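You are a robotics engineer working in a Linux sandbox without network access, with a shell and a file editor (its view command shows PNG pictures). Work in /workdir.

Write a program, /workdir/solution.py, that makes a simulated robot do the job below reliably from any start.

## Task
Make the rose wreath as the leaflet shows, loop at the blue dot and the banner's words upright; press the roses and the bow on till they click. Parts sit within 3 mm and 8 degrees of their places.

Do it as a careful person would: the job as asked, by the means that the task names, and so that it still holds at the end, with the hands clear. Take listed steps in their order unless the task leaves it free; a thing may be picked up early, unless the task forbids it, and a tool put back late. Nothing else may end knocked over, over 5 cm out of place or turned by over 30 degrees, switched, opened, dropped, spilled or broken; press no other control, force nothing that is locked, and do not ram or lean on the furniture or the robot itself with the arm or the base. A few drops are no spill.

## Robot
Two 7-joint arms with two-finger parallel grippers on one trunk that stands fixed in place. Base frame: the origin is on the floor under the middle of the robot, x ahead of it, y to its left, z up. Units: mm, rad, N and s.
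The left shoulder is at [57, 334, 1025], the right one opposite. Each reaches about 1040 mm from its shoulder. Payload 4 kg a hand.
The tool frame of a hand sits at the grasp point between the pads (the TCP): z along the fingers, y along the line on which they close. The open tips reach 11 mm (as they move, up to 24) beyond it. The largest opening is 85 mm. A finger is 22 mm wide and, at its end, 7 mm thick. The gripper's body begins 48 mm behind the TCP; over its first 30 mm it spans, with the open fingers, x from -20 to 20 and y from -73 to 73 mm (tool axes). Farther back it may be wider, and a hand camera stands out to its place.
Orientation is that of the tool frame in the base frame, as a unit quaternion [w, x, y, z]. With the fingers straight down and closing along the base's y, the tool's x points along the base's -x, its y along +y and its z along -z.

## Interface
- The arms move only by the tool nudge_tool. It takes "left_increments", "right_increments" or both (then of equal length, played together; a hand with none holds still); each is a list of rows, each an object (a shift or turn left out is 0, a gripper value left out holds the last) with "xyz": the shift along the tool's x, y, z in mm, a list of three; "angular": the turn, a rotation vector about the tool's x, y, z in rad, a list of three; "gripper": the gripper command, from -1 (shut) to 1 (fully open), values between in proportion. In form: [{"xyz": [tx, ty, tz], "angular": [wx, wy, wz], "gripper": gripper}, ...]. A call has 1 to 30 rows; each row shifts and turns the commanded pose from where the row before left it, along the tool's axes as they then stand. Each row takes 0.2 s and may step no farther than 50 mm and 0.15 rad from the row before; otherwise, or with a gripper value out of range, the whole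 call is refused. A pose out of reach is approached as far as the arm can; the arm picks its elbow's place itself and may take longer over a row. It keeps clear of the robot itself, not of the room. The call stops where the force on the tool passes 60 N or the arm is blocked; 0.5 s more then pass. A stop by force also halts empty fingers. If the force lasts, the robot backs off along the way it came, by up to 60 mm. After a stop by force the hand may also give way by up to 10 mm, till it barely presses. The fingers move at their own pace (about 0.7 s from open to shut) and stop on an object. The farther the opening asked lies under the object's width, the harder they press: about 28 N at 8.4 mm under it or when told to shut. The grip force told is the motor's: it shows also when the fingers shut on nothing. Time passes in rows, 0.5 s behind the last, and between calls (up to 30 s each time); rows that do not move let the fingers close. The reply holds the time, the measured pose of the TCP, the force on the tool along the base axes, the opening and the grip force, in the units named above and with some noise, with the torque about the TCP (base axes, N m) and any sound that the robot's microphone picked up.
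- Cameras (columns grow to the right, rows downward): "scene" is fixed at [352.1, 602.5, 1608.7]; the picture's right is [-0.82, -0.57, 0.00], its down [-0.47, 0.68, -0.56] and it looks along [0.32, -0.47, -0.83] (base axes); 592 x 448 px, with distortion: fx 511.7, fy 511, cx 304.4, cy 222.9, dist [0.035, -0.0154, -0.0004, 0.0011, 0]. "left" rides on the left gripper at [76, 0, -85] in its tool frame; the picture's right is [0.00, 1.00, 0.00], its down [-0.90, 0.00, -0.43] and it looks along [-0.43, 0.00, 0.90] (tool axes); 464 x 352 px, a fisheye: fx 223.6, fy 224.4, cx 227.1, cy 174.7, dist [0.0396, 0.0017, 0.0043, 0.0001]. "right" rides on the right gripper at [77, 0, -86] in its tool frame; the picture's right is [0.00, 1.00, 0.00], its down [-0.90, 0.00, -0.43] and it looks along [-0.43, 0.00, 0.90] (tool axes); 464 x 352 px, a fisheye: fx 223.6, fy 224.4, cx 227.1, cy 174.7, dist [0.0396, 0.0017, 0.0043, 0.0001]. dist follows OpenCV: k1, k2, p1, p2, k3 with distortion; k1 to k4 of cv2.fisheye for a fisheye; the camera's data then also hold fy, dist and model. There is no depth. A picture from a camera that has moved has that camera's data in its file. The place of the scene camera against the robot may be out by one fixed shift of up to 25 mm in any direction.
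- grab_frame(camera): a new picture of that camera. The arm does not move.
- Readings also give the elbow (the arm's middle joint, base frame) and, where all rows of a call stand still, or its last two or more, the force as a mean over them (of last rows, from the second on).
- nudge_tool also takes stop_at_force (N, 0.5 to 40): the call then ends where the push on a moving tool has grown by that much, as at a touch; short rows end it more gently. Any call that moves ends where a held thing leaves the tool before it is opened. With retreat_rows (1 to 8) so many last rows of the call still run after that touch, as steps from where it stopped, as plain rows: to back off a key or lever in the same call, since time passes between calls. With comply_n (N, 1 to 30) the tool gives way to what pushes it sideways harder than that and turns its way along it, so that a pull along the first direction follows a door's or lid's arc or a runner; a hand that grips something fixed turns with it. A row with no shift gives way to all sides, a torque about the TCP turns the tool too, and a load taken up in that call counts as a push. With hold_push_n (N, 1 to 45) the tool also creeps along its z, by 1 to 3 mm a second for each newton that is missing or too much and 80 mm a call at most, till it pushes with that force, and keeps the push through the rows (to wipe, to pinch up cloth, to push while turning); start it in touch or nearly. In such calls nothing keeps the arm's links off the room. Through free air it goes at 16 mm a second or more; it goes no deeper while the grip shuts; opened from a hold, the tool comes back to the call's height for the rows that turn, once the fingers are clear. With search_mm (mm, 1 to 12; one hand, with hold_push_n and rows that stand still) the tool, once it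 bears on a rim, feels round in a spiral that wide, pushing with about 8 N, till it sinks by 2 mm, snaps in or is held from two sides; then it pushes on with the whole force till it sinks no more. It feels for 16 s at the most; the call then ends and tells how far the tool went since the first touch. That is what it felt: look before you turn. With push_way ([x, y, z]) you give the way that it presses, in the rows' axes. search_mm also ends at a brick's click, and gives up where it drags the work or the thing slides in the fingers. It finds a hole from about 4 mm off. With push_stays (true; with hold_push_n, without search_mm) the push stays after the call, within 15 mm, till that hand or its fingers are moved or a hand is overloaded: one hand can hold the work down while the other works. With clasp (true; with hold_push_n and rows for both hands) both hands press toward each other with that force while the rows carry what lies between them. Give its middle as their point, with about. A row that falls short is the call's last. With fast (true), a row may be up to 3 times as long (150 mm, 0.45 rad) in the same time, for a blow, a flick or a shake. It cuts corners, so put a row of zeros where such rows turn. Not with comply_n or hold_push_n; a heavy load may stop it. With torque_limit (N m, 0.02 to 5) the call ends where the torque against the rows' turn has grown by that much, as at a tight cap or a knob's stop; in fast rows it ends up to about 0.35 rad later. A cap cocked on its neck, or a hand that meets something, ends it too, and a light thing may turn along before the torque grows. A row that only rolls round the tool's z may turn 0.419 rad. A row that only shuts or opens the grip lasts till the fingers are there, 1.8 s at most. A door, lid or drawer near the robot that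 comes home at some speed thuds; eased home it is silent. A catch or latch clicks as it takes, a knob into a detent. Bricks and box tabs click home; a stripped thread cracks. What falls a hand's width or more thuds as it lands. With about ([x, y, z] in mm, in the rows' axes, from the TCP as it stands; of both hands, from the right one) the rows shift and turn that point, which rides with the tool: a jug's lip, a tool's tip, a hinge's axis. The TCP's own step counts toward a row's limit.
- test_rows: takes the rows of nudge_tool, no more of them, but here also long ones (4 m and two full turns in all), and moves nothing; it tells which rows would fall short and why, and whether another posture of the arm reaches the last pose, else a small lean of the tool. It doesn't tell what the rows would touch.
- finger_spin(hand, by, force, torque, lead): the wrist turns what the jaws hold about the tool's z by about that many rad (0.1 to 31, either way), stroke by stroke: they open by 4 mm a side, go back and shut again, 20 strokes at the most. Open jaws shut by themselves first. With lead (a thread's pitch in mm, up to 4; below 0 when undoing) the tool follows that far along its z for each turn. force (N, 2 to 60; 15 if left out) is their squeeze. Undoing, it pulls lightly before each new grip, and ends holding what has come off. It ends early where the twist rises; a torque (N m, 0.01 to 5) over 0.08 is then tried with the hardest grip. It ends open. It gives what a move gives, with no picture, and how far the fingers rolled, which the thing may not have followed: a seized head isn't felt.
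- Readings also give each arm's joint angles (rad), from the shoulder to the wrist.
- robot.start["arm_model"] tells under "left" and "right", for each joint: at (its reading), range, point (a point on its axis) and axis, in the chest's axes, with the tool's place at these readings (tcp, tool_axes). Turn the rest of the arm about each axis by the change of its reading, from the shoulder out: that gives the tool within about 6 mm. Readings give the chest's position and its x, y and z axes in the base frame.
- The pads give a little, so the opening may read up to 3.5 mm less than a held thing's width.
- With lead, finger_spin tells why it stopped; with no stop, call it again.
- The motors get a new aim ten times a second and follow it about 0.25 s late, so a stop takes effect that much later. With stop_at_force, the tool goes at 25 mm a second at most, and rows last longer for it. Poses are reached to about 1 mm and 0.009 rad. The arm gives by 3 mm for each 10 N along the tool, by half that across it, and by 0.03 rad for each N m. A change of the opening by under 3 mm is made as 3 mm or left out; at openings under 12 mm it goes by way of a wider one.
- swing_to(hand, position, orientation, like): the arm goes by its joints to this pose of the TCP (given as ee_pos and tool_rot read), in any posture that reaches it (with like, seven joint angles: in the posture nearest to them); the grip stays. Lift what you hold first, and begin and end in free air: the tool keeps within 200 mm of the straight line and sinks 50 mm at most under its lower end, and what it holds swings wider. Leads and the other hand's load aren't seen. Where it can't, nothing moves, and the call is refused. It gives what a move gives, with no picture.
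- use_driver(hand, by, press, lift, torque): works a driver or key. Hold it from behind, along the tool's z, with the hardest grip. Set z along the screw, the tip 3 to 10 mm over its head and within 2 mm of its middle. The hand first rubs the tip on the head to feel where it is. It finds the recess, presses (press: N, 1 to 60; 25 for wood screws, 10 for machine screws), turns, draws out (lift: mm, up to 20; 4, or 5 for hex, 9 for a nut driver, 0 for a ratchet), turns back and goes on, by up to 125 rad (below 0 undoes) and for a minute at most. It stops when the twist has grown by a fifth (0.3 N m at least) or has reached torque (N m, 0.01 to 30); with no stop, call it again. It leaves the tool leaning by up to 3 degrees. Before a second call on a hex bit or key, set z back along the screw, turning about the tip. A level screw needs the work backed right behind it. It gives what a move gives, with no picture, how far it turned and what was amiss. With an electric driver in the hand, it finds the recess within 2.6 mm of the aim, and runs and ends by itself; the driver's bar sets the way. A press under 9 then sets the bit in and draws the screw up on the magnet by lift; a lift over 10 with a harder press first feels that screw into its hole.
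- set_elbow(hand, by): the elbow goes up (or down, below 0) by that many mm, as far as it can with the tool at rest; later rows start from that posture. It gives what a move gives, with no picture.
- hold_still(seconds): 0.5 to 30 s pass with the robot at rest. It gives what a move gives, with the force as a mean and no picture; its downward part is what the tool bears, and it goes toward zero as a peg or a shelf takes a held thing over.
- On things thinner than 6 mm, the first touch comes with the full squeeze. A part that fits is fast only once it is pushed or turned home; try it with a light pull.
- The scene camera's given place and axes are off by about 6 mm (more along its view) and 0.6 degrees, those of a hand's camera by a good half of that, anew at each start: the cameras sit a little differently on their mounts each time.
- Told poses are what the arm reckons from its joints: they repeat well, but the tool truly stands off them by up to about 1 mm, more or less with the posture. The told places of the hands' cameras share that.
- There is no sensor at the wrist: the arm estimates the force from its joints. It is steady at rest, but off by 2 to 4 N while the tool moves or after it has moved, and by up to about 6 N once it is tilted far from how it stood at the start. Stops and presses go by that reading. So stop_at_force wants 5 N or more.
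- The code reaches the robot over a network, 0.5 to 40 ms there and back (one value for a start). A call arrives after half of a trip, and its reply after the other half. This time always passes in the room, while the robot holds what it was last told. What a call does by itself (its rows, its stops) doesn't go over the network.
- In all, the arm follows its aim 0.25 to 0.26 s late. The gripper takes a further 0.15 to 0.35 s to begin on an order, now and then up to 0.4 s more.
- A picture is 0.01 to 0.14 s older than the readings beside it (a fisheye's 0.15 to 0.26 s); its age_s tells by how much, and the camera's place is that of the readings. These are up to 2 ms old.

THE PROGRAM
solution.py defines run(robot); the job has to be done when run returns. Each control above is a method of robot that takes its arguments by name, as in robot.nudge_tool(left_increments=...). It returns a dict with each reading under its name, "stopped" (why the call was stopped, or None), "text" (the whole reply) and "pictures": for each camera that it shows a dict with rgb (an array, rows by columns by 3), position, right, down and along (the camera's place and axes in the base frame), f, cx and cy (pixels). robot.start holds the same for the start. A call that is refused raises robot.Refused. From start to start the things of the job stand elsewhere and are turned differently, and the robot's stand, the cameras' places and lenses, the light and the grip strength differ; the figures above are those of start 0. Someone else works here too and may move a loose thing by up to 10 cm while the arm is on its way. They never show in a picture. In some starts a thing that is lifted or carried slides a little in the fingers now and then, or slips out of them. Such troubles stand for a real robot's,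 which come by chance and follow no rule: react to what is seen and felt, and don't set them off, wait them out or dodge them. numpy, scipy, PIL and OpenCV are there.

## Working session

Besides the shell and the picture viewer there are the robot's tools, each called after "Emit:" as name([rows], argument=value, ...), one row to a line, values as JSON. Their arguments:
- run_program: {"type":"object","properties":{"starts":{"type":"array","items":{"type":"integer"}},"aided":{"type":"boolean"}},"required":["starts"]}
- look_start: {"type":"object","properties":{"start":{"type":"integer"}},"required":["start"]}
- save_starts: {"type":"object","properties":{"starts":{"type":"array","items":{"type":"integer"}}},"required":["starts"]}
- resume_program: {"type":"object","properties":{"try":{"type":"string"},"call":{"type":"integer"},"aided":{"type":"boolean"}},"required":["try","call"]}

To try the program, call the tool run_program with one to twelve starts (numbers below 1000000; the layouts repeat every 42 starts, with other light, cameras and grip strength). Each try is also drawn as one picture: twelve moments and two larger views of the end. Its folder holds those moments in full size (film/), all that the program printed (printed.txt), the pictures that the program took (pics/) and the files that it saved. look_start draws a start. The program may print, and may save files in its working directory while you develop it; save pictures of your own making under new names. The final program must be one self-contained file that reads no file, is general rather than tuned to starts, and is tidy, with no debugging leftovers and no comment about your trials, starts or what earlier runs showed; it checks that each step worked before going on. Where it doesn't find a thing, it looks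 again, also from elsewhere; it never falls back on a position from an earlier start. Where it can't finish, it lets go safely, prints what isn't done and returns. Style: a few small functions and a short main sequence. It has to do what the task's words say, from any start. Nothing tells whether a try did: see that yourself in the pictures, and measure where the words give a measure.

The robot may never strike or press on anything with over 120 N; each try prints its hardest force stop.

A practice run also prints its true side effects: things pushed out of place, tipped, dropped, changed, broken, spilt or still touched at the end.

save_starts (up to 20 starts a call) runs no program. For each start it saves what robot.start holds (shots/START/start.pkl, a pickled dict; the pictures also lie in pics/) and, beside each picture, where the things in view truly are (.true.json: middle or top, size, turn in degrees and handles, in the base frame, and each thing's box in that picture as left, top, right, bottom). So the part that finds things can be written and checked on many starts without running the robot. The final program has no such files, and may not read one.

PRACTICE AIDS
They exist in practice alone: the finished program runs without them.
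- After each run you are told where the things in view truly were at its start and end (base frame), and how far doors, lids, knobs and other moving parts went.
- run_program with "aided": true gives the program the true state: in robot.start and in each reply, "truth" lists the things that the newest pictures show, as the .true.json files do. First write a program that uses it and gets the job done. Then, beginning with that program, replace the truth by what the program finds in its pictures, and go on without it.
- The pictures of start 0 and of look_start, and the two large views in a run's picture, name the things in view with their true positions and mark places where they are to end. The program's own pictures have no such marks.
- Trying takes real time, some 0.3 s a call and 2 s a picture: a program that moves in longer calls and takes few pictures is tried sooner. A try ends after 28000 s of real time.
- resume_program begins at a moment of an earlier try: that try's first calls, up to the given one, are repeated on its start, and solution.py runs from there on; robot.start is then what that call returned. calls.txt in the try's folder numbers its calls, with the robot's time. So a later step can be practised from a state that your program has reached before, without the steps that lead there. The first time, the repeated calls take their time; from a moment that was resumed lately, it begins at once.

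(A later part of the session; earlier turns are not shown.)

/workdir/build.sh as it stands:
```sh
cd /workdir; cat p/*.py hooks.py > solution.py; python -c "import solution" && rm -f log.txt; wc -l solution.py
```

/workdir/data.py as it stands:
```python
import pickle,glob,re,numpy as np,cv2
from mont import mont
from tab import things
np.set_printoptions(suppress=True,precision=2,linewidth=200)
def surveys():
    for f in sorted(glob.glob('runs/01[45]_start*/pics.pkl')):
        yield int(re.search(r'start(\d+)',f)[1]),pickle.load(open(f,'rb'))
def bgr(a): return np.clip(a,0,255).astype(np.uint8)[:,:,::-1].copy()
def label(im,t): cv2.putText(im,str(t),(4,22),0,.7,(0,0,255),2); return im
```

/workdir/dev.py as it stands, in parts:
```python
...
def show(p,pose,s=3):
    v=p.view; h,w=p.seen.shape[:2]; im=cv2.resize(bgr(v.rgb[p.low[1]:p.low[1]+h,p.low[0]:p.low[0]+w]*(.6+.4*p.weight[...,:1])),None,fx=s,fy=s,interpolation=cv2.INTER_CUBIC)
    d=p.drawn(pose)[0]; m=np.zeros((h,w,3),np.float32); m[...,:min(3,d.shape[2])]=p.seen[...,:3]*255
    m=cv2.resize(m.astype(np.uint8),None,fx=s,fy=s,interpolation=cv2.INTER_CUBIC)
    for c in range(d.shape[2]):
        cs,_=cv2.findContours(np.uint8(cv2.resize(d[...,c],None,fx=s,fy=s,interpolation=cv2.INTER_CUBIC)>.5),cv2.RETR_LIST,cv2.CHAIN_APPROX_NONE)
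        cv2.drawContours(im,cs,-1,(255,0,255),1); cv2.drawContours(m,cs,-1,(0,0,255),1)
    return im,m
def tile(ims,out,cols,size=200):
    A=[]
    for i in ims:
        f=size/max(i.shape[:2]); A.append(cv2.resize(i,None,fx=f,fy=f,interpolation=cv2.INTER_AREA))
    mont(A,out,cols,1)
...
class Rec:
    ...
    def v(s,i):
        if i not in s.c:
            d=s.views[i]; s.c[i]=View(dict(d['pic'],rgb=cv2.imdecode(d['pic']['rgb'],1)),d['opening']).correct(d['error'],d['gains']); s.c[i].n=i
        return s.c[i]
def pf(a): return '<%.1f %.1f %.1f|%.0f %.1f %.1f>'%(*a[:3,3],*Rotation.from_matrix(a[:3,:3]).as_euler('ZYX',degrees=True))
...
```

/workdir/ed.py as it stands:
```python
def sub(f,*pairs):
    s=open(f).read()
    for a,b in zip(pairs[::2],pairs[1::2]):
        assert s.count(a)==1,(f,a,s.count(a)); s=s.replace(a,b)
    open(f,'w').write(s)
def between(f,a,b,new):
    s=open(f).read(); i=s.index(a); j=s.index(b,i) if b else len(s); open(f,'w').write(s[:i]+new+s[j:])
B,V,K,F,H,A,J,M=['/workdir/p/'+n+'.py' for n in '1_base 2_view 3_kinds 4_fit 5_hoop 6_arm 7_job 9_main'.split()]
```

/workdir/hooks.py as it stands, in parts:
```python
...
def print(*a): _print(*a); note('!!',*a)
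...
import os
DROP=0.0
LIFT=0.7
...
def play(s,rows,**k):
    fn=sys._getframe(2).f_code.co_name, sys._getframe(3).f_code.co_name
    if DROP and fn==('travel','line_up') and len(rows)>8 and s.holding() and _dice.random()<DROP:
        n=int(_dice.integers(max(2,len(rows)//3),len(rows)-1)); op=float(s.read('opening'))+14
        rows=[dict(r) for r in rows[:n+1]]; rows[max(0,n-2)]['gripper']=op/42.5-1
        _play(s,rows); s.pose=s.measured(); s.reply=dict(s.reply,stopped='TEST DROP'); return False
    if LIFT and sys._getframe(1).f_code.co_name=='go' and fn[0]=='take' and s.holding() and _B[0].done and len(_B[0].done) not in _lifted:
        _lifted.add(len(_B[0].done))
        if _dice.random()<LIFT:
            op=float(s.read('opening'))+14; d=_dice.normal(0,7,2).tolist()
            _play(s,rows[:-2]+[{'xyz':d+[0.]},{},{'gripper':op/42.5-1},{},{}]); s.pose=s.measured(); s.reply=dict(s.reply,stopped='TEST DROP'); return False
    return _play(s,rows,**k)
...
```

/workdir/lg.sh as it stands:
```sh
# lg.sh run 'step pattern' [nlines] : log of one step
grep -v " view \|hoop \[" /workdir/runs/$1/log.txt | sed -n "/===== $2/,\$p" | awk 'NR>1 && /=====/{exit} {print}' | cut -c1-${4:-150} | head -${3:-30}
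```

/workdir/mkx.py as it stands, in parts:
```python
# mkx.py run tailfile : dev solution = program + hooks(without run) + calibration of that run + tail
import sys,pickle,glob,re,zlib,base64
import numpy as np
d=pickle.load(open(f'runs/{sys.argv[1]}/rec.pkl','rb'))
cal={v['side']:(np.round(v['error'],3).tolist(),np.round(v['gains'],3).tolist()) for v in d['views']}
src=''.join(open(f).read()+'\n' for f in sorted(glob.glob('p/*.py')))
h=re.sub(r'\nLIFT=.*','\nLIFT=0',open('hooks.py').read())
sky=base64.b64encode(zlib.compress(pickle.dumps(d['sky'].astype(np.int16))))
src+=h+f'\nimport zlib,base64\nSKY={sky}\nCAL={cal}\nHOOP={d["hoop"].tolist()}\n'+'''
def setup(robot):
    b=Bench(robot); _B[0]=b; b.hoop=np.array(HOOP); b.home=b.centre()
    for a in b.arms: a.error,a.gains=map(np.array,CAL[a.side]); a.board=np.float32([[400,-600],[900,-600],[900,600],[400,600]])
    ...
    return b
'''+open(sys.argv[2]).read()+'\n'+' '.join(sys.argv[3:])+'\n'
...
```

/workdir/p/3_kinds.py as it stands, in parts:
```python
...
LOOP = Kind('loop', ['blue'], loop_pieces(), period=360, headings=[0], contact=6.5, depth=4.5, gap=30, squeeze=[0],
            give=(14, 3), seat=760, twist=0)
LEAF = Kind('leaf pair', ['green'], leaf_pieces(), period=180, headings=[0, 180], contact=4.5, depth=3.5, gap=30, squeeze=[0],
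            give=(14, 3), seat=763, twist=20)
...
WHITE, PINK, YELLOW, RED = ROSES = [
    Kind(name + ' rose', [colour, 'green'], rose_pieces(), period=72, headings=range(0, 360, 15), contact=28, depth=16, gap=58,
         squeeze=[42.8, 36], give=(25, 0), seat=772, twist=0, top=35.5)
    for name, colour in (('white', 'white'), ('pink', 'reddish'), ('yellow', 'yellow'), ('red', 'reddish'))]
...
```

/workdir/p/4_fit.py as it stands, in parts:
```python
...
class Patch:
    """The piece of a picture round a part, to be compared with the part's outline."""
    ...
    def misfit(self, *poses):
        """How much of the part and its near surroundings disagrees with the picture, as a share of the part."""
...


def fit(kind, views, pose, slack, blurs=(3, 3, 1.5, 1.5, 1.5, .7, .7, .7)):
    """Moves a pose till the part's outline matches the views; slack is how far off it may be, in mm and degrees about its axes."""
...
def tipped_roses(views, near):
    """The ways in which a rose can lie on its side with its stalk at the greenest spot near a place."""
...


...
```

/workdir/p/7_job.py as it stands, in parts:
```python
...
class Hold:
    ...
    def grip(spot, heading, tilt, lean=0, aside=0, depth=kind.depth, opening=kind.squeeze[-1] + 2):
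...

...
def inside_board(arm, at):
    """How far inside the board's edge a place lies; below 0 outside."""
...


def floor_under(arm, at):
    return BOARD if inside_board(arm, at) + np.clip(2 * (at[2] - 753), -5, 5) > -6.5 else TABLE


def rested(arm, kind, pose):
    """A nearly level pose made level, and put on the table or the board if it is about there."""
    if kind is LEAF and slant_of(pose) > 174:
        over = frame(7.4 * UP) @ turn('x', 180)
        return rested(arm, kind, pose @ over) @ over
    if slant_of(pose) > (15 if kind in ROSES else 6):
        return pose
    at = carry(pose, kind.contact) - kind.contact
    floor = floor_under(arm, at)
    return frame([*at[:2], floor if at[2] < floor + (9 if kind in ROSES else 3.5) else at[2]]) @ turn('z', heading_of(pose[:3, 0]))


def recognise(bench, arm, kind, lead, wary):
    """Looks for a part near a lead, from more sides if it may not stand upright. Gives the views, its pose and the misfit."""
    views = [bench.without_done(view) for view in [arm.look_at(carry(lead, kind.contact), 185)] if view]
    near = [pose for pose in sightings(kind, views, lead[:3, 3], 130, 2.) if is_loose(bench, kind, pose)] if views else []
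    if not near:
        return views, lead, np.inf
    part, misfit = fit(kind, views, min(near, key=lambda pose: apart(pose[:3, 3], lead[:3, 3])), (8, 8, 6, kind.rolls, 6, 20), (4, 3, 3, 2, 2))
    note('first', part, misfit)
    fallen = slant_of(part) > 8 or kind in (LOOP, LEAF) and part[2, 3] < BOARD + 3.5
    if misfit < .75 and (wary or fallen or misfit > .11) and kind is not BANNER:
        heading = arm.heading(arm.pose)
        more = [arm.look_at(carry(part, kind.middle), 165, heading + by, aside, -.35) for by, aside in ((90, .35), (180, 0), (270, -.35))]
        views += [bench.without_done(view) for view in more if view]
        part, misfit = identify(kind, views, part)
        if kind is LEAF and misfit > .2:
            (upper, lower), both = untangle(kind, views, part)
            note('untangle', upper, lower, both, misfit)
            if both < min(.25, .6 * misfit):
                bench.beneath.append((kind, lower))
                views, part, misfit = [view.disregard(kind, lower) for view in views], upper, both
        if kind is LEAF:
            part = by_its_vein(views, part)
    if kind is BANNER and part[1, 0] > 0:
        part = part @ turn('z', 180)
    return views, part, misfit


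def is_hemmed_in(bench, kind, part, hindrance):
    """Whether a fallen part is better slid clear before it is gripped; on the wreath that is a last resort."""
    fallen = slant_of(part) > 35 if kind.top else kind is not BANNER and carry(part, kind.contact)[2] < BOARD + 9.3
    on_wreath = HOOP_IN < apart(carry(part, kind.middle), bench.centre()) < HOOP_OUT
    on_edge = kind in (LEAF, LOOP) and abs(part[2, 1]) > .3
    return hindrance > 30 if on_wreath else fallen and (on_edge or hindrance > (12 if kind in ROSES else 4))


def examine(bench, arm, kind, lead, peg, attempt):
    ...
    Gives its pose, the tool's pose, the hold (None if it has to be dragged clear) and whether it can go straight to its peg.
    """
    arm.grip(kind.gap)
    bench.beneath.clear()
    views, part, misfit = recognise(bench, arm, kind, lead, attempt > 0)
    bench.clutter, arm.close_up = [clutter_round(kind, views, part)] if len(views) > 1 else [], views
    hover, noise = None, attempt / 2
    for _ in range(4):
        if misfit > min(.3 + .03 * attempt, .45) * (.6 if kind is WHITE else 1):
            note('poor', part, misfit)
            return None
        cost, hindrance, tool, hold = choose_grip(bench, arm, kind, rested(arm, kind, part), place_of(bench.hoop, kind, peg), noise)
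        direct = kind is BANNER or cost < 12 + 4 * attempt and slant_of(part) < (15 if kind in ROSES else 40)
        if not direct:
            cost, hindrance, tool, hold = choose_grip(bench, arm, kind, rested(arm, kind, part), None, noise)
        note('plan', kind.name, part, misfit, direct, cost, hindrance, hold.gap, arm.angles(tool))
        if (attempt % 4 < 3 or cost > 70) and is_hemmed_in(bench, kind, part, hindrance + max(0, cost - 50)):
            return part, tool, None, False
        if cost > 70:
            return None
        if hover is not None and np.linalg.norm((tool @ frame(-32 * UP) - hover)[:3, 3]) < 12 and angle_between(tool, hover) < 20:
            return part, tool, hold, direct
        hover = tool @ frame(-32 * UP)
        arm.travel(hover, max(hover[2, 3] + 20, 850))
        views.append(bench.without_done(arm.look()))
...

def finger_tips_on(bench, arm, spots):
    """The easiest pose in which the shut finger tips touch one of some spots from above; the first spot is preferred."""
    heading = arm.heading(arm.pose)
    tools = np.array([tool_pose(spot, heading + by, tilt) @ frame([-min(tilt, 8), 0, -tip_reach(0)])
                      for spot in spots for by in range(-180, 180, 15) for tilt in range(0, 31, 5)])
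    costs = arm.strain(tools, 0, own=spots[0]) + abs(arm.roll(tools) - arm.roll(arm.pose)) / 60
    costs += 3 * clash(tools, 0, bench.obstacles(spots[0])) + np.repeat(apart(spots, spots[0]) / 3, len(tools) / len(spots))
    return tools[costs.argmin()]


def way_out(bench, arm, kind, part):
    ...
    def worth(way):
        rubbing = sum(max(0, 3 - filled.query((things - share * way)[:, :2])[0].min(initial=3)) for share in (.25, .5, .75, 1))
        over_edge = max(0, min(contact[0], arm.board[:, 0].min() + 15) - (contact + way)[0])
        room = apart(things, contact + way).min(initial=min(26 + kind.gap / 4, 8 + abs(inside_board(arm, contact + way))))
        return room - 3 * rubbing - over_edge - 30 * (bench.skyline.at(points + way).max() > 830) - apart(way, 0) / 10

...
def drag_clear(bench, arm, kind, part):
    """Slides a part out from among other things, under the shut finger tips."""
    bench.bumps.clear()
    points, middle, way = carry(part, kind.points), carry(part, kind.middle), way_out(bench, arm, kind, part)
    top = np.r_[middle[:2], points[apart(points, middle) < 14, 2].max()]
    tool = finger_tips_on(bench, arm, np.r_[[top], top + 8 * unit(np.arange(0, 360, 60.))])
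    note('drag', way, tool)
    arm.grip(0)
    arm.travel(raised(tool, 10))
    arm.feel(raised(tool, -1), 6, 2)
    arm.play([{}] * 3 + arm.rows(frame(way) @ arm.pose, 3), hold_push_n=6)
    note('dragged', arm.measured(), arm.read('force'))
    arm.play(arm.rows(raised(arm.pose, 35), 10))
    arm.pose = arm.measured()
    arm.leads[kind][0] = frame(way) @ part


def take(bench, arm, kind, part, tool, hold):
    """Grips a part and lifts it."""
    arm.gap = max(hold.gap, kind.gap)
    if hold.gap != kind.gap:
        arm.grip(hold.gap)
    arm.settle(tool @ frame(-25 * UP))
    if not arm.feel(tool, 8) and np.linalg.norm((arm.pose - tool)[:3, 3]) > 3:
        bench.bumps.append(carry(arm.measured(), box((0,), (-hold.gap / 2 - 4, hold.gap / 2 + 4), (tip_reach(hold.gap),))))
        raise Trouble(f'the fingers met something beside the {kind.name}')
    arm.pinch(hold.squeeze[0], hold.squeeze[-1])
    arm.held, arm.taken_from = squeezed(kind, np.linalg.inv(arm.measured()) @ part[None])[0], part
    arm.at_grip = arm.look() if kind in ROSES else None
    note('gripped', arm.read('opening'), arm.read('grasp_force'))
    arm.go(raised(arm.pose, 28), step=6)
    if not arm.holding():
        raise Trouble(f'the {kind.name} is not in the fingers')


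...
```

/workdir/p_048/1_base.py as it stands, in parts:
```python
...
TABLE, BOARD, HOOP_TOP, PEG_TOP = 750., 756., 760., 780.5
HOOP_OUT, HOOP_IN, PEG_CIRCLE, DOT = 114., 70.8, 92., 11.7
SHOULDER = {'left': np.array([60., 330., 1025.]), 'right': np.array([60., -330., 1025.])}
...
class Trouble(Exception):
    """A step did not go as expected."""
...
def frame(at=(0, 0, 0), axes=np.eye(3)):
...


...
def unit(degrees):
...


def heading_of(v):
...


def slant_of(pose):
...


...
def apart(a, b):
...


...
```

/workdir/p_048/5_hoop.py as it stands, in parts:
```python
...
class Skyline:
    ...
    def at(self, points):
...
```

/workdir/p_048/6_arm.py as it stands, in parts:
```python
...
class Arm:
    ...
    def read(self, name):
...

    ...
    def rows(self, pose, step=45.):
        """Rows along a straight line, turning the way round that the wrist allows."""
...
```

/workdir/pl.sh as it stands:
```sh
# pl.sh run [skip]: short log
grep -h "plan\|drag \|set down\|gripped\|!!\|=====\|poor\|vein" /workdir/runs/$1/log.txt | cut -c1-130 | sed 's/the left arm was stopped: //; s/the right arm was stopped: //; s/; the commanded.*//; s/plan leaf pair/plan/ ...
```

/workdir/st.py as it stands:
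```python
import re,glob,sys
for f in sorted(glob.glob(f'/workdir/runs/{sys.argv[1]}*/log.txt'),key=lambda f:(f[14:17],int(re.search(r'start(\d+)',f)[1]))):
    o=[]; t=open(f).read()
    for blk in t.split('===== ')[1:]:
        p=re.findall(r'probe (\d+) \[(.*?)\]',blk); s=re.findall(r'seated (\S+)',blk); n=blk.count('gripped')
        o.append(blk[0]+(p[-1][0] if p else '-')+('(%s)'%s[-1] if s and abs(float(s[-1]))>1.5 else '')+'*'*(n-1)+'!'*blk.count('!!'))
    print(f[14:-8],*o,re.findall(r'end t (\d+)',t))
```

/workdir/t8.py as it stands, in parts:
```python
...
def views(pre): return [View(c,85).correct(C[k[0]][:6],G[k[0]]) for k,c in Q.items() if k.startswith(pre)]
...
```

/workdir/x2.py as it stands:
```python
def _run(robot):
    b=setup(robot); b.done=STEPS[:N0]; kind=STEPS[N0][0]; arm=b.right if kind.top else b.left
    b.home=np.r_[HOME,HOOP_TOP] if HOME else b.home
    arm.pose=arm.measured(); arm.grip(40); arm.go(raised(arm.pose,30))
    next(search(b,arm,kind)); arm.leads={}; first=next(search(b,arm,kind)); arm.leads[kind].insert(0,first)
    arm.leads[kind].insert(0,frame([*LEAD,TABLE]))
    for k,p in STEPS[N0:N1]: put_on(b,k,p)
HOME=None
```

```bash
cd /workdir && grep -h "gripped" -B0 runs/04[4-6]*/log.txt runs/054*/log.txt | awk '{printf "%d\n",$3}' | sort -n | uniq -c | tr '\n' ';' ; python - <<'EOF'
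from ed import *
sub(J,'''def floor_under(arm, at):
    return BOARD if inside_board(arm, at) + np.clip(2 * (at[2] - 753), -5, 5) > -6.5 else TABLE


''','',
'''    floor = floor_under(arm, at)
''','''    on_board = at[2] > 752.3 if kind in (LOOP, LEAF) else inside_board(arm, at) + np.clip(2 * (at[2] - 753), -5, 5) > -6.5
    floor = BOARD if on_board else TABLE
''',
"(attempt % 4 < 3 or cost > 70)","(attempt % 5 < 4 or cost > 70)",
'''def is_hemmed_in(''','''def is_on_edge(kind, part):
    return kind in (LOOP, LEAF) and abs(part[2, 1]) > .3


def is_hemmed_in(''',
"    on_edge = kind in (LEAF, LOOP) and abs(part[2, 1]) > .3\n","",
"fallen and (on_edge or","fallen and (is_on_edge(kind, part) or",
"def finger_tips_on(bench, arm, spots):","def finger_tips_on(bench, arm, spots, steepest=30):",
"for tilt in range(0, 31, 5)])","for tilt in range(0, steepest + 1, 5)])",
"        return room - 3 * rubbing","        toppling = (.3 * abs(way @ part[:3, 2]) - .1 * way @ part[:3, 2]) * is_on_edge(kind, part)\n        return room + toppling - 3 * rubbing",
"unit(np.arange(0, 360, 60.))])\n","unit(np.arange(0, 360, 60.))], 10 if apart(top, SHOULDER[arm.side]) < 690 else 30)\n",
"arm.rows(frame(way) @ arm.pose, 3)","arm.rows(frame(way + 5 * unit(heading_of(way))) @ arm.pose, 3)",
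)
EOF
```

```text
    405 0;      1 3;      1 5;      1 10;     34 15;    199 16;      4 17;      1 22;      5 27;     19 28;      1 40;     25 41;     96 42;      3 43;
```

```bash
cd /workdir && python - <<'EOF'
from ed import *
sub(J,'''    arm.held, arm.taken_from = squeezed''','''    if kind in (LOOP, LEAF) and abs(arm.read('opening') - COLLAR) > 2.5:
        arm.grip(hold.gap)
        raise Trouble(f'the fingers did not close on the collar of the {kind.name}')
    arm.held, arm.taken_from = squeezed''')
sub(B,"HOOP_OUT, HOOP_IN, PEG_CIRCLE, DOT = 114., 70.8, 92., 11.7","HOOP_OUT, HOOP_IN, PEG_CIRCLE, DOT, COLLAR = 114., 70.8, 92., 11.7, 16.")
EOF
sh build.sh; sh pl.sh 054_start3 4 | grep -v vein | awk '/===== loop/,/===== leaf pair 1/' | cut -c1-115;  sh pl.sh 054_start26 4 | grep -v vein | awk '/===== loop/,/===== leaf pair 1/' | cut -c1-115; sh lg.sh 054_start19 'leaf pair 6' 80 | tail -12
```

```text
1594 solution.py
c78 ===== loop 0 t 136.10
c81 plan loop <640.3 283.5 763.6|-89.8 0.3 0.1> 0.08 True 0.24 0.00 30 [90.2 -5.0 -0.0]
c83 plan loop <640.3 283.4 762.9|-90.0 0.0 0.0> 0.08 True 0.23 0.00 30 [90.0 -5.0 -0.0]
c86 gripped 15.90 39.60
c87 !! Peg 0: TEST DROP.
c104 plan loop <606.2 288.8 768.1|-92.0 11.6 174.0> 0.12 False 38.35 8.17 23 [269.2 -33.2 12.0]
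c104 drag [7.0 12.1 0.0] <605.0 271.3 791.5|-150.1 0.0 -180.0>
c118 plan loop <611.9 297.6 767.8|-97.1 11.8 173.6> 0.06 False 29.36 4.31 23 [265.8 -27.5 8.6]
c118 drag [3.6 -13.5 0.0] <609.1 277.4 791.6|89.8 5.0 180.0>
c133 plan loop <611.9 296.8 768.1|-97.6 13.8 173.3> 0.06 False 24.46 0.00 23 [265.8 -30.4 9.1]
c135 plan loop <611.8 297.0 767.7|-97.5 12.5 174.3> 0.08 False 25.00 0.79 23 [265.4 -31.8 8.5]
c141 gripped 15.90 39.50
c142 set down <685.5 343.6 795.8|15.8 61.4 -19.7> [220.2 36.8 -62.4]
c158 plan loop <660.9 330.4 755.3|19.8 0.3 -2.1> 0.09 True 11.44 5.14 23 [200.3 9.6 -17.8]
c158 drag [28.0 0.0 0.0] <678.8 337.0 790.1|89.9 0.0 180.0>
c173 plan loop <678.5 330.5 755.2|18.7 -0.5 0.5> 0.08 True 0.33 0.00 30 [198.7 1.6 -4.7]
c175 plan loop <678.6 330.2 756.0|19.0 0.0 0.0> 0.08 True 0.23 0.00 30 [199.0 1.6 -4.7]
c178 gripped 15.90 39.70
c189 ===== leaf pair 1 t 355.30
c89 ===== loop 0 t 126.30
c92 plan loop <582.5 229.5 763.8|-91.1 0.1 0.2> 0.08 True 0.26 0.00 30 [88.9 -5.0 0.1]
c94 plan loop <582.2 229.3 762.8|-91.0 0.0 0.0> 0.08 True 0.23 0.00 30 [89.0 -5.0 0.1]
c99 gripped 16.10 29.70
c100 !! Peg 0: TEST DROP.
c117 plan loop <567.4 235.3 756.3|-84.0 -9.7 5.5> 0.06 True 8.89 0.00 23 [96.3 -28.7 -11.6]
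c119 plan loop <567.4 235.2 756.6|-83.9 -9.4 4.4> 0.07 True 9.70 1.90 23 [96.5 -28.4 -10.6]
c122 !! Peg 0: the fingers met something beside the loop.
c139 plan loop <567.6 235.7 757.6|-84.2 -8.7 6.0> 0.06 False 21.48 10.33 23 [95.3 -52.6 -13.9]
c139 drag [-14.0 24.2 0.0] <568.9 217.7 793.5|-156.6 0.0 -180.0>
c153 plan loop <555.5 258.2 755.9|-84.2 0.2 0.5> 0.06 True 11.09 1.27 23 [276.9 -19.2 -8.1]
c155 plan loop <555.4 258.2 756.0|-84.0 0.0 0.0> 0.06 True 10.77 0.94 23 [277.0 -19.2 -8.2]
c161 gripped 16.50 29.80
c164 !! Peg 0: stopped in row 13 (left hand): the held thing left the tool
c180 plan loop <745.8 10.9 750.7|-47.9 -0.5 0.5> 0.06 False 23.35 0.00 23 [132.1 -26.0 -23.5]
c182 plan loop <746.3 10.5 750.0|-47.6 -0.1 0.0> 0.14 False 22.63 0.00 23 [132.4 -25.9 -23.6]
c187 gripped 16.10 28.90
c188 set down <608.5 263.5 756.1|-45.1 0.8 -0.2> [135.0 -24.0 -24.0]
c202 plan loop <608.9 264.0 755.4|-45.5 -0.5 2.2> 0.08 True 1.99 0.00 30 [134.4 -5.7 -1.4]
c204 plan loop <608.8 263.8 756.0|-45.3 0.0 0.0> 0.08 True 1.12 0.00 30 [134.7 -7.1 -7.0]
c207 gripped 16.10 30.00
c219 ===== leaf pair 1 t 350.70
c843 vein [6.4 8.2 5.0 7.7 13.0 9.6 9.2 8.8] 7.74
c843 plan leaf pair <591.6 272.2 755.7|32.5 7.2 -2.8> 0.05 True 5.75 0.00 23 [213.5 7.2 -10.5]
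c845 plan leaf pair <591.6 272.2 755.6|32.6 7.0 -3.1> 0.05 True 4.60 0.00 23 [213.3 4.5 -12.5]
c851 gripped 16.00 30.40
c854 in hand <0.0 -0.6 -0.1|-9.8 -1.1 0.2> 0.12
c854 peg [-1.5 0.7 0.0] 0.28 [2.4 0.9 15.7]
c857 probe 0 [0.0 0.0 0.0] 0.51 [-2.1 -0.5 2.1] 30.30
c858 seated -0.79 [-1.4 0.1 1.7]
c859 in hand <-0.2 0.4 0.2|-1.5 0.5 -0.1> 0.10
c859 on peg <-0.2 1.1 -0.3|-1.4 0.5 0.1>
c861 clings <-8.3 -0.1 26.5|14.0 -16.2 174.7> 0.10
c863 check <-0.5 1.5 -0.0|-3.7 -0.1 -0.0> 0.09
```

```bash
cd /workdir && sed -i 's/^ONLY=.*/ONLY=()/; s/^LIFT=.*/LIFT=0.5/; s/and _B\[0\].done and len/and len(_B[0].done)>=FROM and len/; s/^DROP=0.0/FROM=10\nDROP=0.0/; s/if _dice.random()<LIFT:/if _dice.random()<LIFT or len(_B[0].done)==18:/' hooks.py && sh build.sh
```

```text
1595 solution.py
```

Emit:
run_program(starts=[2,6,13,4])

```text
start 2: the program ran to its end; ended at 1338 s after 878 calls; force stops 0; side effects: none; picture: runs/055_start2/film.png
truly, at the start (base frame, mm): wreath hoop middle [519.0, -136.0, 765.0], turned -93.0 degrees; greeting banner middle [649.0, 158.0, 769.0], turned -88.0 degrees; hanging loop middle [557.0, 66.0, 769.0], turned -178.0 degrees; leaf pair middle [436.0, 244.0, 768.0], turned -88.0 degrees; leaf pair middle [439.0, 152.0, 768.0], turned -88.0 degrees; leaf pair middle [441.0, 60.0, 768.0], turned -88.0 degrees; leaf pair middle [494.0, 246.0, 768.0], turned -88.0 degrees; leaf pair middle [497.0, 154.0, 768.0], turned -88.0 degrees; leaf pair middle [499.0, 62.0, 768.0], turned -88.0 degrees; leaf pair middle [552.0, 247.0, 768.0], turned -88.0 degrees; leaf pair middle [555.0, 155.0, 768.0], turned -88.0 degrees; wreath rose middle [559.0, -482.0, 774.0], turned -108.0 degrees; wreath rose middle [402.0,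 -351.0, 774.0], turned 127.0 degrees; wreath rose middle [594.0, -383.0, 774.0], turned 169.0 degrees; wreath rose middle [399.0, -509.0, 774.0], turned 176.0 degrees; wreath rose middle [533.0, -570.0, 774.0], turned -132.0 degrees
truly, at the end (base frame, mm): wreath hoop middle [522.0, -137.0, 765.0], turned -93.0 degrees; greeting banner middle [538.0, -138.0, 761.0], turned -93.0 degrees; hanging loop middle [634.0, -143.0, 765.0], turned -92.0 degrees; leaf pair middle [471.0, -214.0, 767.0], turned -102.0 degrees; leaf pair middle [533.0, -228.0, 767.0], turned -61.0 degrees; leaf pair middle [590.0, -200.0, 767.0], turned -23.0 degrees; leaf pair middle [480.0, -54.0, 767.0], turned -43.0 degrees; leaf pair middle [596.0, -81.0, 767.0], turned -123.0 degrees; leaf pair middle [543.0, -47.0, 767.0], turned -82.0 degrees; leaf pair middle [436.0, -100.0, 767.0], turned 177.0 degrees; leaf pair middle [433.0, -164.0, 767.0], turned -143.0 degrees; wreath rose middle [597.0, -81.0, 789.0], turned -71.0 degrees; wreath rose middle [543.0, -46.0, 789.0], turned 155.0 degrees; wreath rose middle [590.0, -200.0, 789.0], turned -178.0 degrees; wreath rose middle [533.0, -229.0, 789.0], turned -56.0 degrees; wreath rose middle [433.0, -164.0, 789.0], turned -59.0 degrees
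Peg 8: the right arm was stopped: TEST DROP.
Peg 4: the right arm was stopped: TEST DROP.
Peg 7: the right arm was stopped: TEST DROP.
Peg 0: the right arm was stopped: TEST DROP.

start 6: the program ran to its end; ended at 1473 s after 954 calls; force stops 0; side effects: none; picture: runs/055_start6/film.png
truly, at the start (base frame, mm): wreath hoop middle [696.0, 66.0, 765.0], turned -88.0 degrees; greeting banner middle [790.0, 350.0, 769.0], turned -93.0 degrees; hanging loop middle [692.0, 266.0, 769.0], turned 177.0 degrees; leaf pair middle [585.0, 452.0, 768.0], turned -93.0 degrees; leaf pair middle [580.0, 360.0, 768.0], turned -93.0 degrees; leaf pair middle [576.0, 268.0, 768.0], turned -93.0 degrees; leaf pair middle [643.0, 449.0, 768.0], turned -93.0 degrees; leaf pair middle [638.0, 357.0, 768.0], turned -93.0 degrees; leaf pair middle [634.0, 265.0, 768.0], turned -93.0 degrees; leaf pair middle [701.0, 446.0, 768.0], turned -93.0 degrees; leaf pair middle [696.0, 355.0, 768.0], turned -93.0 degrees; wreath rose middle [730.0, -236.0, 774.0], turned -94.0 degrees; wreath rose middle [553.0, -158.0, 774.0], turned -7.0 degrees; wreath rose middle [829.0, -256.0, 774.0], turned 110.0 degrees; wreath rose middle [604.0, -380.0, 774.0], turned -13.0 degrees; wreath rose middle [696.0, -402.0, 765.0], turned -124.0 degrees
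truly, at the end (base frame, mm): wreath hoop middle [612.0, 67.0, 765.0], turned -88.0 degrees; greeting banner middle [628.0, 69.0, 761.0], turned -88.0 degrees; hanging loop middle [723.0, 71.0, 765.0], turned -88.0 degrees; leaf pair middle [525.0, 32.0, 767.0], turned -138.0 degrees; leaf pair middle [625.0, 160.0, 767.0], turned 102.0 degrees; leaf pair middle [631.0, -23.0, 767.0], turned -57.0 degrees; leaf pair middle [568.0, -14.0, 767.0], turned -98.0 degrees; leaf pair middle [562.0, 146.0, 767.0], turned -37.0 degrees; leaf pair middle [523.0, 97.0, 767.0], turned 3.0 degrees; leaf pair middle [681.0, 130.0, 767.0], turned -118.0 degrees; leaf pair middle [685.0, 10.0, 767.0], turned -17.0 degrees; wreath rose middle [681.0, 130.0, 789.0], turned -66.0 degrees; wreath rose middle [625.0, 160.0, 789.0], turned -48.0 degrees; wreath rose middle [685.0, 10.0, 789.0], turned 128.0 degrees; wreath rose middle [523.0, 96.0, 789.0], turned 27.0 degrees; wreath rose middle [525.0, 33.0, 789.0], turned -29.0 degrees
Peg 1: the right arm was stopped: TEST DROP.
Peg 2: the right arm was stopped: TEST DROP.
Peg 3: the right arm was stopped: TEST DROP.
Peg 4: the right arm was stopped: TEST DROP.
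Peg 7: the right arm was stopped: TEST DROP.
Peg 0: the right arm was stopped: TEST DROP.

start 13: the program ran to its end; ended at 2008 s after 1200 calls; force stops 0; side effects: none; picture: runs/055_start13/film.png
truly, at the start (base frame, mm): wreath hoop middle [630.0, -39.0, 765.0], turned -83.0 degrees; greeting banner middle [748.0, 261.0, 769.0], turned -89.0 degrees; hanging loop middle [656.0, 169.0, 769.0], turned -179.0 degrees; leaf pair middle [535.0, 347.0, 768.0], turned -89.0 degrees; leaf pair middle [538.0, 255.0, 768.0], turned -89.0 degrees; leaf pair middle [540.0, 163.0, 768.0], turned -89.0 degrees; leaf pair middle [593.0, 349.0, 768.0], turned -89.0 degrees; leaf pair middle [596.0, 257.0, 768.0], turned -89.0 degrees; leaf pair middle [598.0, 165.0, 768.0], turned -89.0 degrees; leaf pair middle [651.0, 350.0, 768.0], turned -89.0 degrees; leaf pair middle [654.0, 258.0, 768.0], turned -89.0 degrees; wreath rose middle [705.0, -349.0, 774.0], turned -16.0 degrees; wreath rose middle [553.0, -210.0, 774.0], turned -94.0 degrees; wreath rose middle [788.0, -329.0, 774.0], turned -69.0 degrees; wreath rose middle [499.0, -434.0, 774.0], turned 55.0 degrees; wreath rose middle [598.0, -420.0, 774.0], turned 129.0 degrees
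truly, at the end (base frame, mm): wreath hoop middle [621.0, -39.0, 765.0], turned -83.0 degrees; greeting banner middle [638.0, -37.0, 761.0], turned -83.0 degrees; hanging loop middle [733.0, -27.0, 765.0], turned -84.0 degrees; leaf pair middle [531.0, -18.0, 767.0], turned 7.0 degrees; leaf pair middle [627.0, 54.0, 767.0], turned -73.0 degrees; leaf pair middle [566.0, 35.0, 767.0], turned -33.0 degrees; leaf pair middle [699.0, -90.0, 767.0], turned -12.0 degrees; leaf pair middle [538.0, -81.0, 767.0], turned -134.0 degrees; leaf pair middle [685.0, 28.0, 767.0], turned -113.0 degrees; leaf pair middle [585.0, -124.0, 767.0], turned -93.0 degrees; leaf pair middle [648.0, -128.0, 767.0], turned -52.0 degrees; wreath rose middle [685.0, 28.0, 789.0], turned 40.0 degrees; wreath rose middle [553.0, -210.0, 774.0], turned -94.0 degrees; wreath rose middle [788.0, -329.0, 774.0], turned -69.0 degrees; wreath rose middle [499.0, -434.0, 774.0], turned 55.0 degrees; wreath rose middle [598.0, -420.0, 774.0], turned 129.0 degrees
Peg 4: the leaf pair does not sit right.
Peg 1: the right arm was stopped: TEST DROP.
Peg 6: no loose white rose is to be seen.
Peg 6: no loose white rose is to be seen.
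Peg 6: no loose white rose is to be seen.
Peg 6: no loose white rose is to be seen.
Peg 6: no loose white rose is to be seen.
Peg 6: no loose white rose is to be seen.
Peg 6: no loose white rose is to be seen.
Peg 6: no loose white rose is to be seen.
Stopped: the white rose for peg 6 could not be put on.
Not done: white rose on peg 6, pink rose on peg 2, pink rose on peg 5, yellow rose on peg 3, yellow rose on peg 8, red rose on peg 4, red rose on peg 7, bow on peg 0

start 4: the program ran to its end; ended at 1118 s after 771 calls; force stops 0; side effects: none; picture: runs/055_start4/film.png
truly, at the start (base frame, mm): wreath hoop middle [642.0, 68.0, 765.0], turned -90.0 degrees; greeting banner middle [681.0, 356.0, 769.0], turned -90.0 degrees; hanging loop middle [587.0, 267.0, 769.0], turned 180.0 degrees; leaf pair middle [472.0, 448.0, 768.0], turned -90.0 degrees; leaf pair middle [471.0, 356.0, 768.0], turned -90.0 degrees; leaf pair middle [471.0, 264.0, 768.0], turned -90.0 degrees; leaf pair middle [530.0, 448.0, 768.0], turned -90.0 degrees; leaf pair middle [529.0, 356.0, 768.0], turned -90.0 degrees; leaf pair middle [529.0, 264.0, 768.0], turned -90.0 degrees; leaf pair middle [588.0, 448.0, 768.0], turned -90.0 degrees; leaf pair middle [587.0, 356.0, 768.0], turned -90.0 degrees; wreath rose middle [573.0, -214.0, 774.0], turned 180.0 degrees; wreath rose middle [450.0, -157.0, 774.0], turned 178.0 degrees; wreath rose middle [638.0, -214.0, 774.0], turned -105.0 degrees; wreath rose middle [478.0, -373.0, 774.0], turned 109.0 degrees; wreath rose middle [550.0, -363.0, 774.0], turned -76.0 degrees
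truly, at the end (base frame, mm): wreath hoop middle [610.0, 69.0, 765.0], turned -90.0 degrees; greeting banner middle [626.0, 68.0, 761.0], turned -90.0 degrees; hanging loop middle [721.0, 68.0, 765.0], turned -90.0 degrees; leaf pair middle [522.0, 38.0, 767.0], turned -140.0 degrees; leaf pair middle [627.0, 160.0, 767.0], turned -80.0 degrees; leaf pair middle [523.0, 101.0, 767.0], turned -1.0 degrees; leaf pair middle [680.0, 8.0, 767.0], turned -20.0 degrees; leaf pair middle [562.0, -11.0, 767.0], turned -100.0 degrees; leaf pair middle [625.0, -24.0, 767.0], turned -60.0 degrees; leaf pair middle [564.0, 150.0, 767.0], turned -40.0 degrees; leaf pair middle [682.0, 127.0, 767.0], turned -120.0 degrees; wreath rose middle [563.0, -12.0, 789.0], turned -166.0 degrees; wreath rose middle [627.0, 160.0, 789.0], turned 124.0 degrees; wreath rose middle [681.0, 8.0, 789.0], turned -89.0 degrees; wreath rose middle [523.0, 101.0, 789.0], turned 163.0 degrees; wreath rose middle [522.0, 37.0, 789.0], turned -40.0 degrees
Peg 6: the right arm was stopped: TEST DROP.
Peg 5: the right arm was stopped: TEST DROP.
Peg 4: the right arm was stopped: TEST DROP.
Peg 7: the right arm was stopped: TEST DROP.
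Peg 0: the right arm was stopped: TEST DROP.
Peg 0: the bow does not sit right.
```

```bash
cd /workdir && python st.py 055; for s in 2 6 4; do sh pl.sh 055_start$s | awk '/===== bow/,0' | cut -c1-115; done; sh pl.sh 055_start13 | awk '/===== white rose 1/,0' | cut -c1-115 | head -50
```

```text
055_start2 b0 l0 l0 l0 l0 l0 l0 l0 l3 l0 w0 w0** p0 p0 y0 y0*! r0*! r0****! b10**! ['1338']
055_start4 b0 l0 l0 l0 l0 l0 l0 l0 l0 l0 w0 w0*! p0 p0*! y0 y0 r0**! r0*! b4*!! ['1117']
055_start6 b0 l0 l4 l0 l0 l12 l0 l0 l0 l0 w0*! w0* p0*! p0* y0*! y0 r1*! r0**! b0(1.80)**! ['1473']
055_start13 b0 l0 l0 l3 l0 l0**! l0 l0 l4 l4 w0*! w-!!!!!!!!!! ['2007']
c741 ===== bow 0 t 1115.70
c744 plan bow <704.2 -548.1 754.4|42.8 -0.0 1.6> 0.03 False 12.53 0.00 34 [-136.8 -10.5 3.9]
c746 plan bow <704.0 -548.8 750.0|42.7 0.0 -0.0> 0.05 False 12.82 0.00 74 [-230.9 -36.4 -18.9]
c748 plan bow <703.8 -548.7 750.0|42.8 0.0 -0.0> 0.05 False 12.12 0.00 74 [-230.8 -36.4 -18.9]
c760 gripped 60.80 7.40
c761 !! Peg 0: TEST DROP.
c778 plan bow <712.7 -547.9 751.3|37.4 -0.2 0.7> 0.05 False 8.18 0.76 74 [-233.5 -14.0 2.0]
c780 plan bow <712.7 -548.1 750.1|37.4 0.0 -0.0> 0.06 False 7.84 0.79 74 [-233.5 -14.0 2.0]
c795 gripped 59.80 7.80
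c796 set down <470.2 -528.6 756.2|-14.7 -2.1 0.1> [-285.7 -7.5 10.3]
c809 plan bow <470.4 -529.3 757.2|-15.2 -0.5 -0.2> 0.05 True 11.51 0.00 34 [-195.2 5.3 19.3]
c811 plan bow <470.0 -529.4 756.1|-15.4 -0.0 -0.1> 0.06 True 10.63 0.00 34 [-195.4 5.3 19.3]
c818 gripped 16.90 12.10
c846 ===== bow 0 t 1289.60
c849 plan bow <835.0 -345.2 757.4|-107.8 -0.6 -0.4> 0.03 False 16.04 0.00 34 [-108.3 1.6 -11.0]
c851 plan bow <835.5 -346.1 756.0|-107.3 -0.0 -0.0> 0.04 False 16.03 0.00 34 [-107.7 1.7 -11.0]
c869 gripped 16.80 11.70
c870 !! Peg 0: TEST DROP.
c886 plan bow <852.4 -344.4 751.1|-108.1 -0.9 0.4> 0.08 False 30.42 0.00 34 [-108.1 -4.7 -14.3]
c888 plan bow <853.2 -344.9 750.0|-107.7 -0.0 0.0> 0.08 False 30.36 0.00 34 [-107.7 -4.6 -14.3]
c904 gripped 16.80 11.80
c905 set down <628.8 -291.3 756.2|-90.0 -1.8 -0.2> [-90.0 -2.0 0.0]
c919 plan bow <623.8 -290.2 756.9|-90.3 0.9 0.1> 0.04 True 8.58 0.00 34 [-90.3 15.0 -0.1]
c921 plan bow <623.7 -290.3 756.1|-90.3 0.0 -0.0> 0.05 True 7.97 0.00 34 [-90.3 15.0 -0.1]
c937 gripped 16.00 9.20
c668 ===== bow 0 t 959.70
c671 plan bow <640.9 -363.3 757.6|-133.6 -0.7 0.3> 0.03 True 11.20 0.00 34 [-134.2 7.3 -14.0]
c673 plan bow <640.6 -363.2 756.0|-133.6 -0.0 -0.0> 0.04 True 10.72 0.00 34 [-134.2 7.4 -14.0]
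c690 gripped 15.50 12.60
c691 !! Peg 0: TEST DROP.
c708 plan bow <645.9 -353.0 757.3|-134.8 0.0 0.1> 0.05 True 9.87 0.00 34 [-135.2 3.5 -10.6]
c710 plan bow <645.7 -353.1 756.1|-134.8 -0.0 -0.0> 0.06 True 9.80 0.00 34 [-135.2 3.5 -10.6]
c728 gripped 15.50 11.60
c758 !! Peg 0: the bow does not sit right.
c450 ===== white rose 1 t 669.50
c463 plan white rose <704.3 -349.4 754.9|22.9 -0.8 0.3> 0.02 True 0.35 0.00 58 [-52.1 3.9 3.1]
c465 plan white rose <704.2 -349.0 756.0|22.4 0.0 0.0> 0.03 True 0.33 0.00 58 [-52.6 4.0 3.0]
c474 gripped 42.40 8.30
c475 !! Peg 1: TEST DROP.
c492 plan white rose <710.9 -345.4 755.2|26.2 -0.2 -2.0> 0.03 True 0.37 0.00 58 [-198.8 -1.6 -4.7]
c494 plan white rose <710.5 -344.9 756.0|26.8 0.0 -0.0> 0.03 True 0.37 0.00 58 [-198.2 -1.6 -4.7]
c501 gripped 42.40 9.10
c518 ===== white rose 6 t 776.80
c521 poor <785.5 -240.2 748.4|23.0 16.0 -0.7> 1.22
c522 poor <980.0 -403.0 756.0|48.0 0.0 0.0> inf
c525 poor <885.4 -50.5 749.4|15.5 2.8 4.3> 0.75
c535 poor <795.5 -226.2 755.2|83.0 -15.8 61.8> 0.18
c536 poor <1031.0 -151.0 756.0|48.0 0.0 0.0> inf
c542 poor <894.1 -172.7 750.0|86.2 -15.2 2.1> 0.59
c543 poor <992.0 -46.0 756.0|36.0 0.0 0.0> inf
c553 poor <983.0 -403.0 756.0|48.0 0.0 0.0> inf
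c556 poor <862.5 -54.6 749.7|92.6 -7.9 5.5> 1.09
c566 poor <795.7 -226.7 755.0|84.9 -14.2 60.5> 0.24
c575 poor <452.9 -276.8 754.9|-27.0 -28.7 52.8> 0.84
c589 poor <980.0 -418.0 756.0|48.0 0.0 0.0> inf
c590 poor <842.0 131.0 756.0|48.0 0.0 0.0> inf
c595 poor <849.0 79.3 751.5|23.2 42.5 6.0> 0.37
c600 poor <891.0 -39.1 752.5|-28.3 42.1 40.7> 0.79
c610 poor <480.2 -426.5 775.4|75.5 77.5 -151.5> 0.79
c613 poor <784.0 -221.5 749.4|-15.3 19.2 4.7> 1.25
c623 poor <480.6 -430.2 761.0|173.4 67.0 -17.9> 0.80
c626 poor <392.0 -229.0 756.0|0.0 0.0 0.0> inf
c627 poor <1019.0 -613.0 756.0|24.0 0.0 0.0> inf
c627 !! Peg 6: no loose white rose is to be seen.
c644 poor <468.2 -270.1 777.1|-13.4 -15.2 113.3> 0.81
c657 poor <786.0 -228.8 749.1|5.4 18.8 5.5> 1.14
c660 poor <653.0 2.0 756.0|48.0 0.0 0.0> inf
c663 poor <896.0 -42.5 753.3|175.1 28.9 -53.4> 0.62
c677 poor <980.0 -418.0 756.0|48.0 0.0 0.0> inf
c678 poor <839.0 134.0 756.0|48.0 0.0 0.0> inf
c681 poor <888.9 -38.6 752.9|-75.2 47.6 17.5> 0.71
c691 poor <449.6 -451.5 774.6|133.4 54.5 117.0> 0.77
c701 poor <452.1 -598.8 759.8|73.3 67.1 1.6> 0.92
c705 poor <852.0 135.7 748.0|-11.8 -0.5 -3.2> 0.32
c715 poor <460.8 -174.7 758.1|154.3 53.3 -47.4> 0.95
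c724 poor <445.0 -384.6 761.0|72.3 67.6 14.7> 0.96
c728 poor <785.6 -228.4 749.7|25.1 17.5 10.9> 1.12
c728 !! Peg 6: no loose white rose is to be seen.
c738 poor <785.0 -225.9 749.5|17.6 17.6 9.2> 1.22
c748 poor <980.0 -403.0 756.0|48.0 0.0 0.0> inf
c751 poor <789.3 -220.9 749.3|5.2 13.4 11.4> 1.18
c754 poor <656.0 -4.0 756.0|60.0 0.0 0.0> inf
c764 poor <489.0 -295.4 776.4|-9.9 48.2 119.1> 0.79
c780 poor <785.3 -221.2 749.6|-5.6 23.3 2.6> 1.28
```

```bash
cd /workdir && cat vf.py; grep " view " runs/055_start13/log.txt | sed -n '/^c52[0-9] /p;/^c53[0-5] /p;/^c56[0-6] /p;/^c613 /p'; python - <<'EOF'
from dev import *
R=Rec('055_start13'); A=[]
for c in (521,535,566,613):
    f=[f for f in R.fits if f[6]==c]; f=min(f[1:] or f,key=lambda f:f[5][1]); print(c,f[2],pf(f[5][0]),[round(Patch(R.v(i),WHITE,f[5][0]).misfit(f[5][0]),2) for i in f[2]])
    for i in f[2]:
        im,m=show(Patch(R.v(i),WHITE,f[5][0],30),f[5][0]); A+=[label(im,f'c{c}'),m]
tile(A,'v/a.png',8,160)
EOF
```

```text
# vf.py run call0 call1 : show the last fit made at each call in range
from dev import *
import sys
R=Rec(sys.argv[1]); a,b=int(sys.argv[2]),int(sys.argv[3]); last={}
for f in R.fits:
    if a<=f[6]<=b and (f[0] not in('<listcomp>','identify') or f[6] not in last or f[5][1]<last[f[6]][5][1]): last[f[6]]=f
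A=[]
for c,f in last.items():
    v=R.v(f[2][-1]); im,m=show(Patch(v,KINDS[f[1]],f[5][0]),f[5][0]); A+=[label(im,'c%d v%d %.2f'%(c,v.n,f[5][1])),m]
tile(A,'v/a.png',8)
c521    view 135 right [723.0 -368.8 886.1] [-44.1 -7.2 -7.2]
c525    view 136 right [821.4 -28.6 853.6] [-14.2 -7.4 -29.1]
c528    view 137 right [815.8 -240.8 900.5] [-29.2 -9.6 -17.9]
c530    view 138 right [788.4 -281.6 844.9] [-29.0 -5.0 -9.0]
c532    view 139 right [790.1 -223.1 841.9] [-14.2 -7.1 -29.2]
c535    view 140 right [754.0 -238.3 844.6] [-269.3 20.1 0.1]
c561    view 149 right [788.1 -282.2 846.7] [-29.3 -5.0 -8.8]
c563    view 150 right [780.9 -221.3 826.0] [-14.2 -7.4 -29.0]
c566    view 151 right [753.2 -238.6 847.0] [-269.1 20.0 0.1]
c613    view 170 right [778.1 -224.2 860.5] [-29.2 -9.6 -17.4]
521 [135] <785.5 -240.2 748.4|23 16.0 -0.7> [np.float32(1.22)]
535 [137, 138, 139, 140] <795.5 -226.2 755.2|83 -15.8 61.8> [np.float32(0.15), np.float32(0.18), np.float32(0.14), np.float32(0.18)]
566 [148, 149, 150, 151] <795.7 -226.7 755.0|85 -14.2 60.5> [np.float32(0.14), np.float32(0.24), np.float32(0.18), np.float32(0.17)]
613 [170] <784.0 -221.5 749.4|-15 19.2 4.7> [np.float32(1.25)]
```

View /workdir/v/a.png

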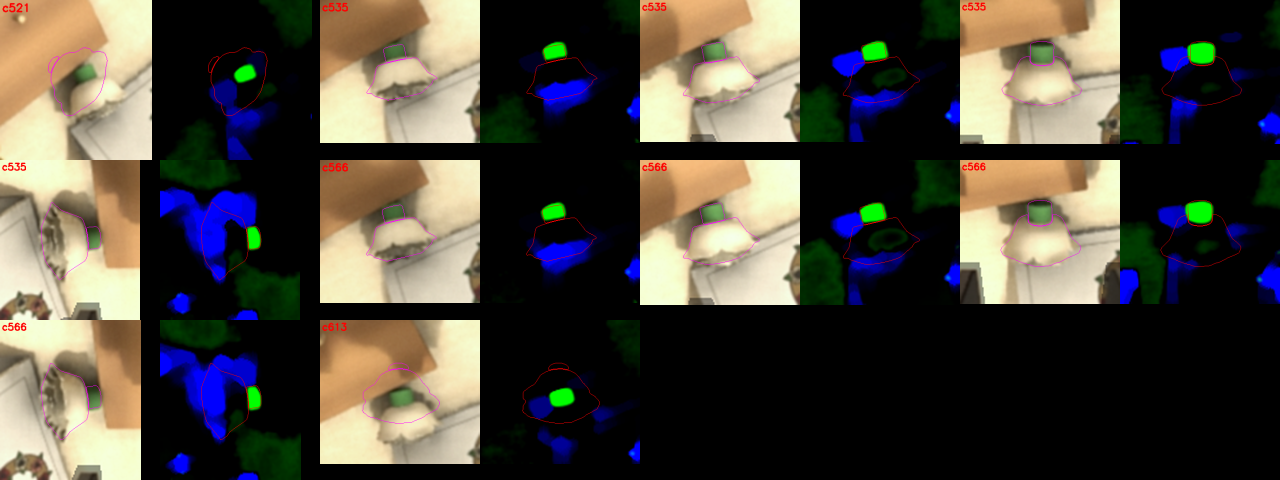

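```bash
cd /workdir && python - <<'EOF'
from ed import *
sub(J,"    part, misfit = fit(kind, views, min(near, key=lambda pose: apart(pose[:3, 3], lead[:3, 3])), (8, 8, 6, kind.rolls, 6, 20), (4, 3, 3, 2, 2))\n",
'''    guesses = [min(near, key=lambda pose: apart(pose[:3, 3], lead[:3, 3]))]
    if kind is WHITE:
        guesses.append(min(tipped_roses(views, guesses[0][:3, 3]), key=Patch(views[0], kind, guesses[0], 50).misfit))
    part, misfit = min((fit(kind, views, guess, (8, 8, 6, kind.rolls, 6, 20), (4, 3, 3, 2, 2)) for guess in guesses), key=lambda found: found[1])
''',
"* (.6 if kind is WHITE else 1):","* (1 if kind is not WHITE else .85 if slant_of(part) > 50 else .6):")
EOF
sed -i 's/^    next(search(b,arm,kind)); arm.leads={}; first/    first/; s/^    arm.leads\[kind\].insert(0,frame/    if LEAD: arm.leads[kind].insert(0,frame/' x2.py
python mkx.py 055_start13 x2.py 'N0,N1,LEAD,HOME=11,12,None,(630,-39)'
```

```text
(no output)
```

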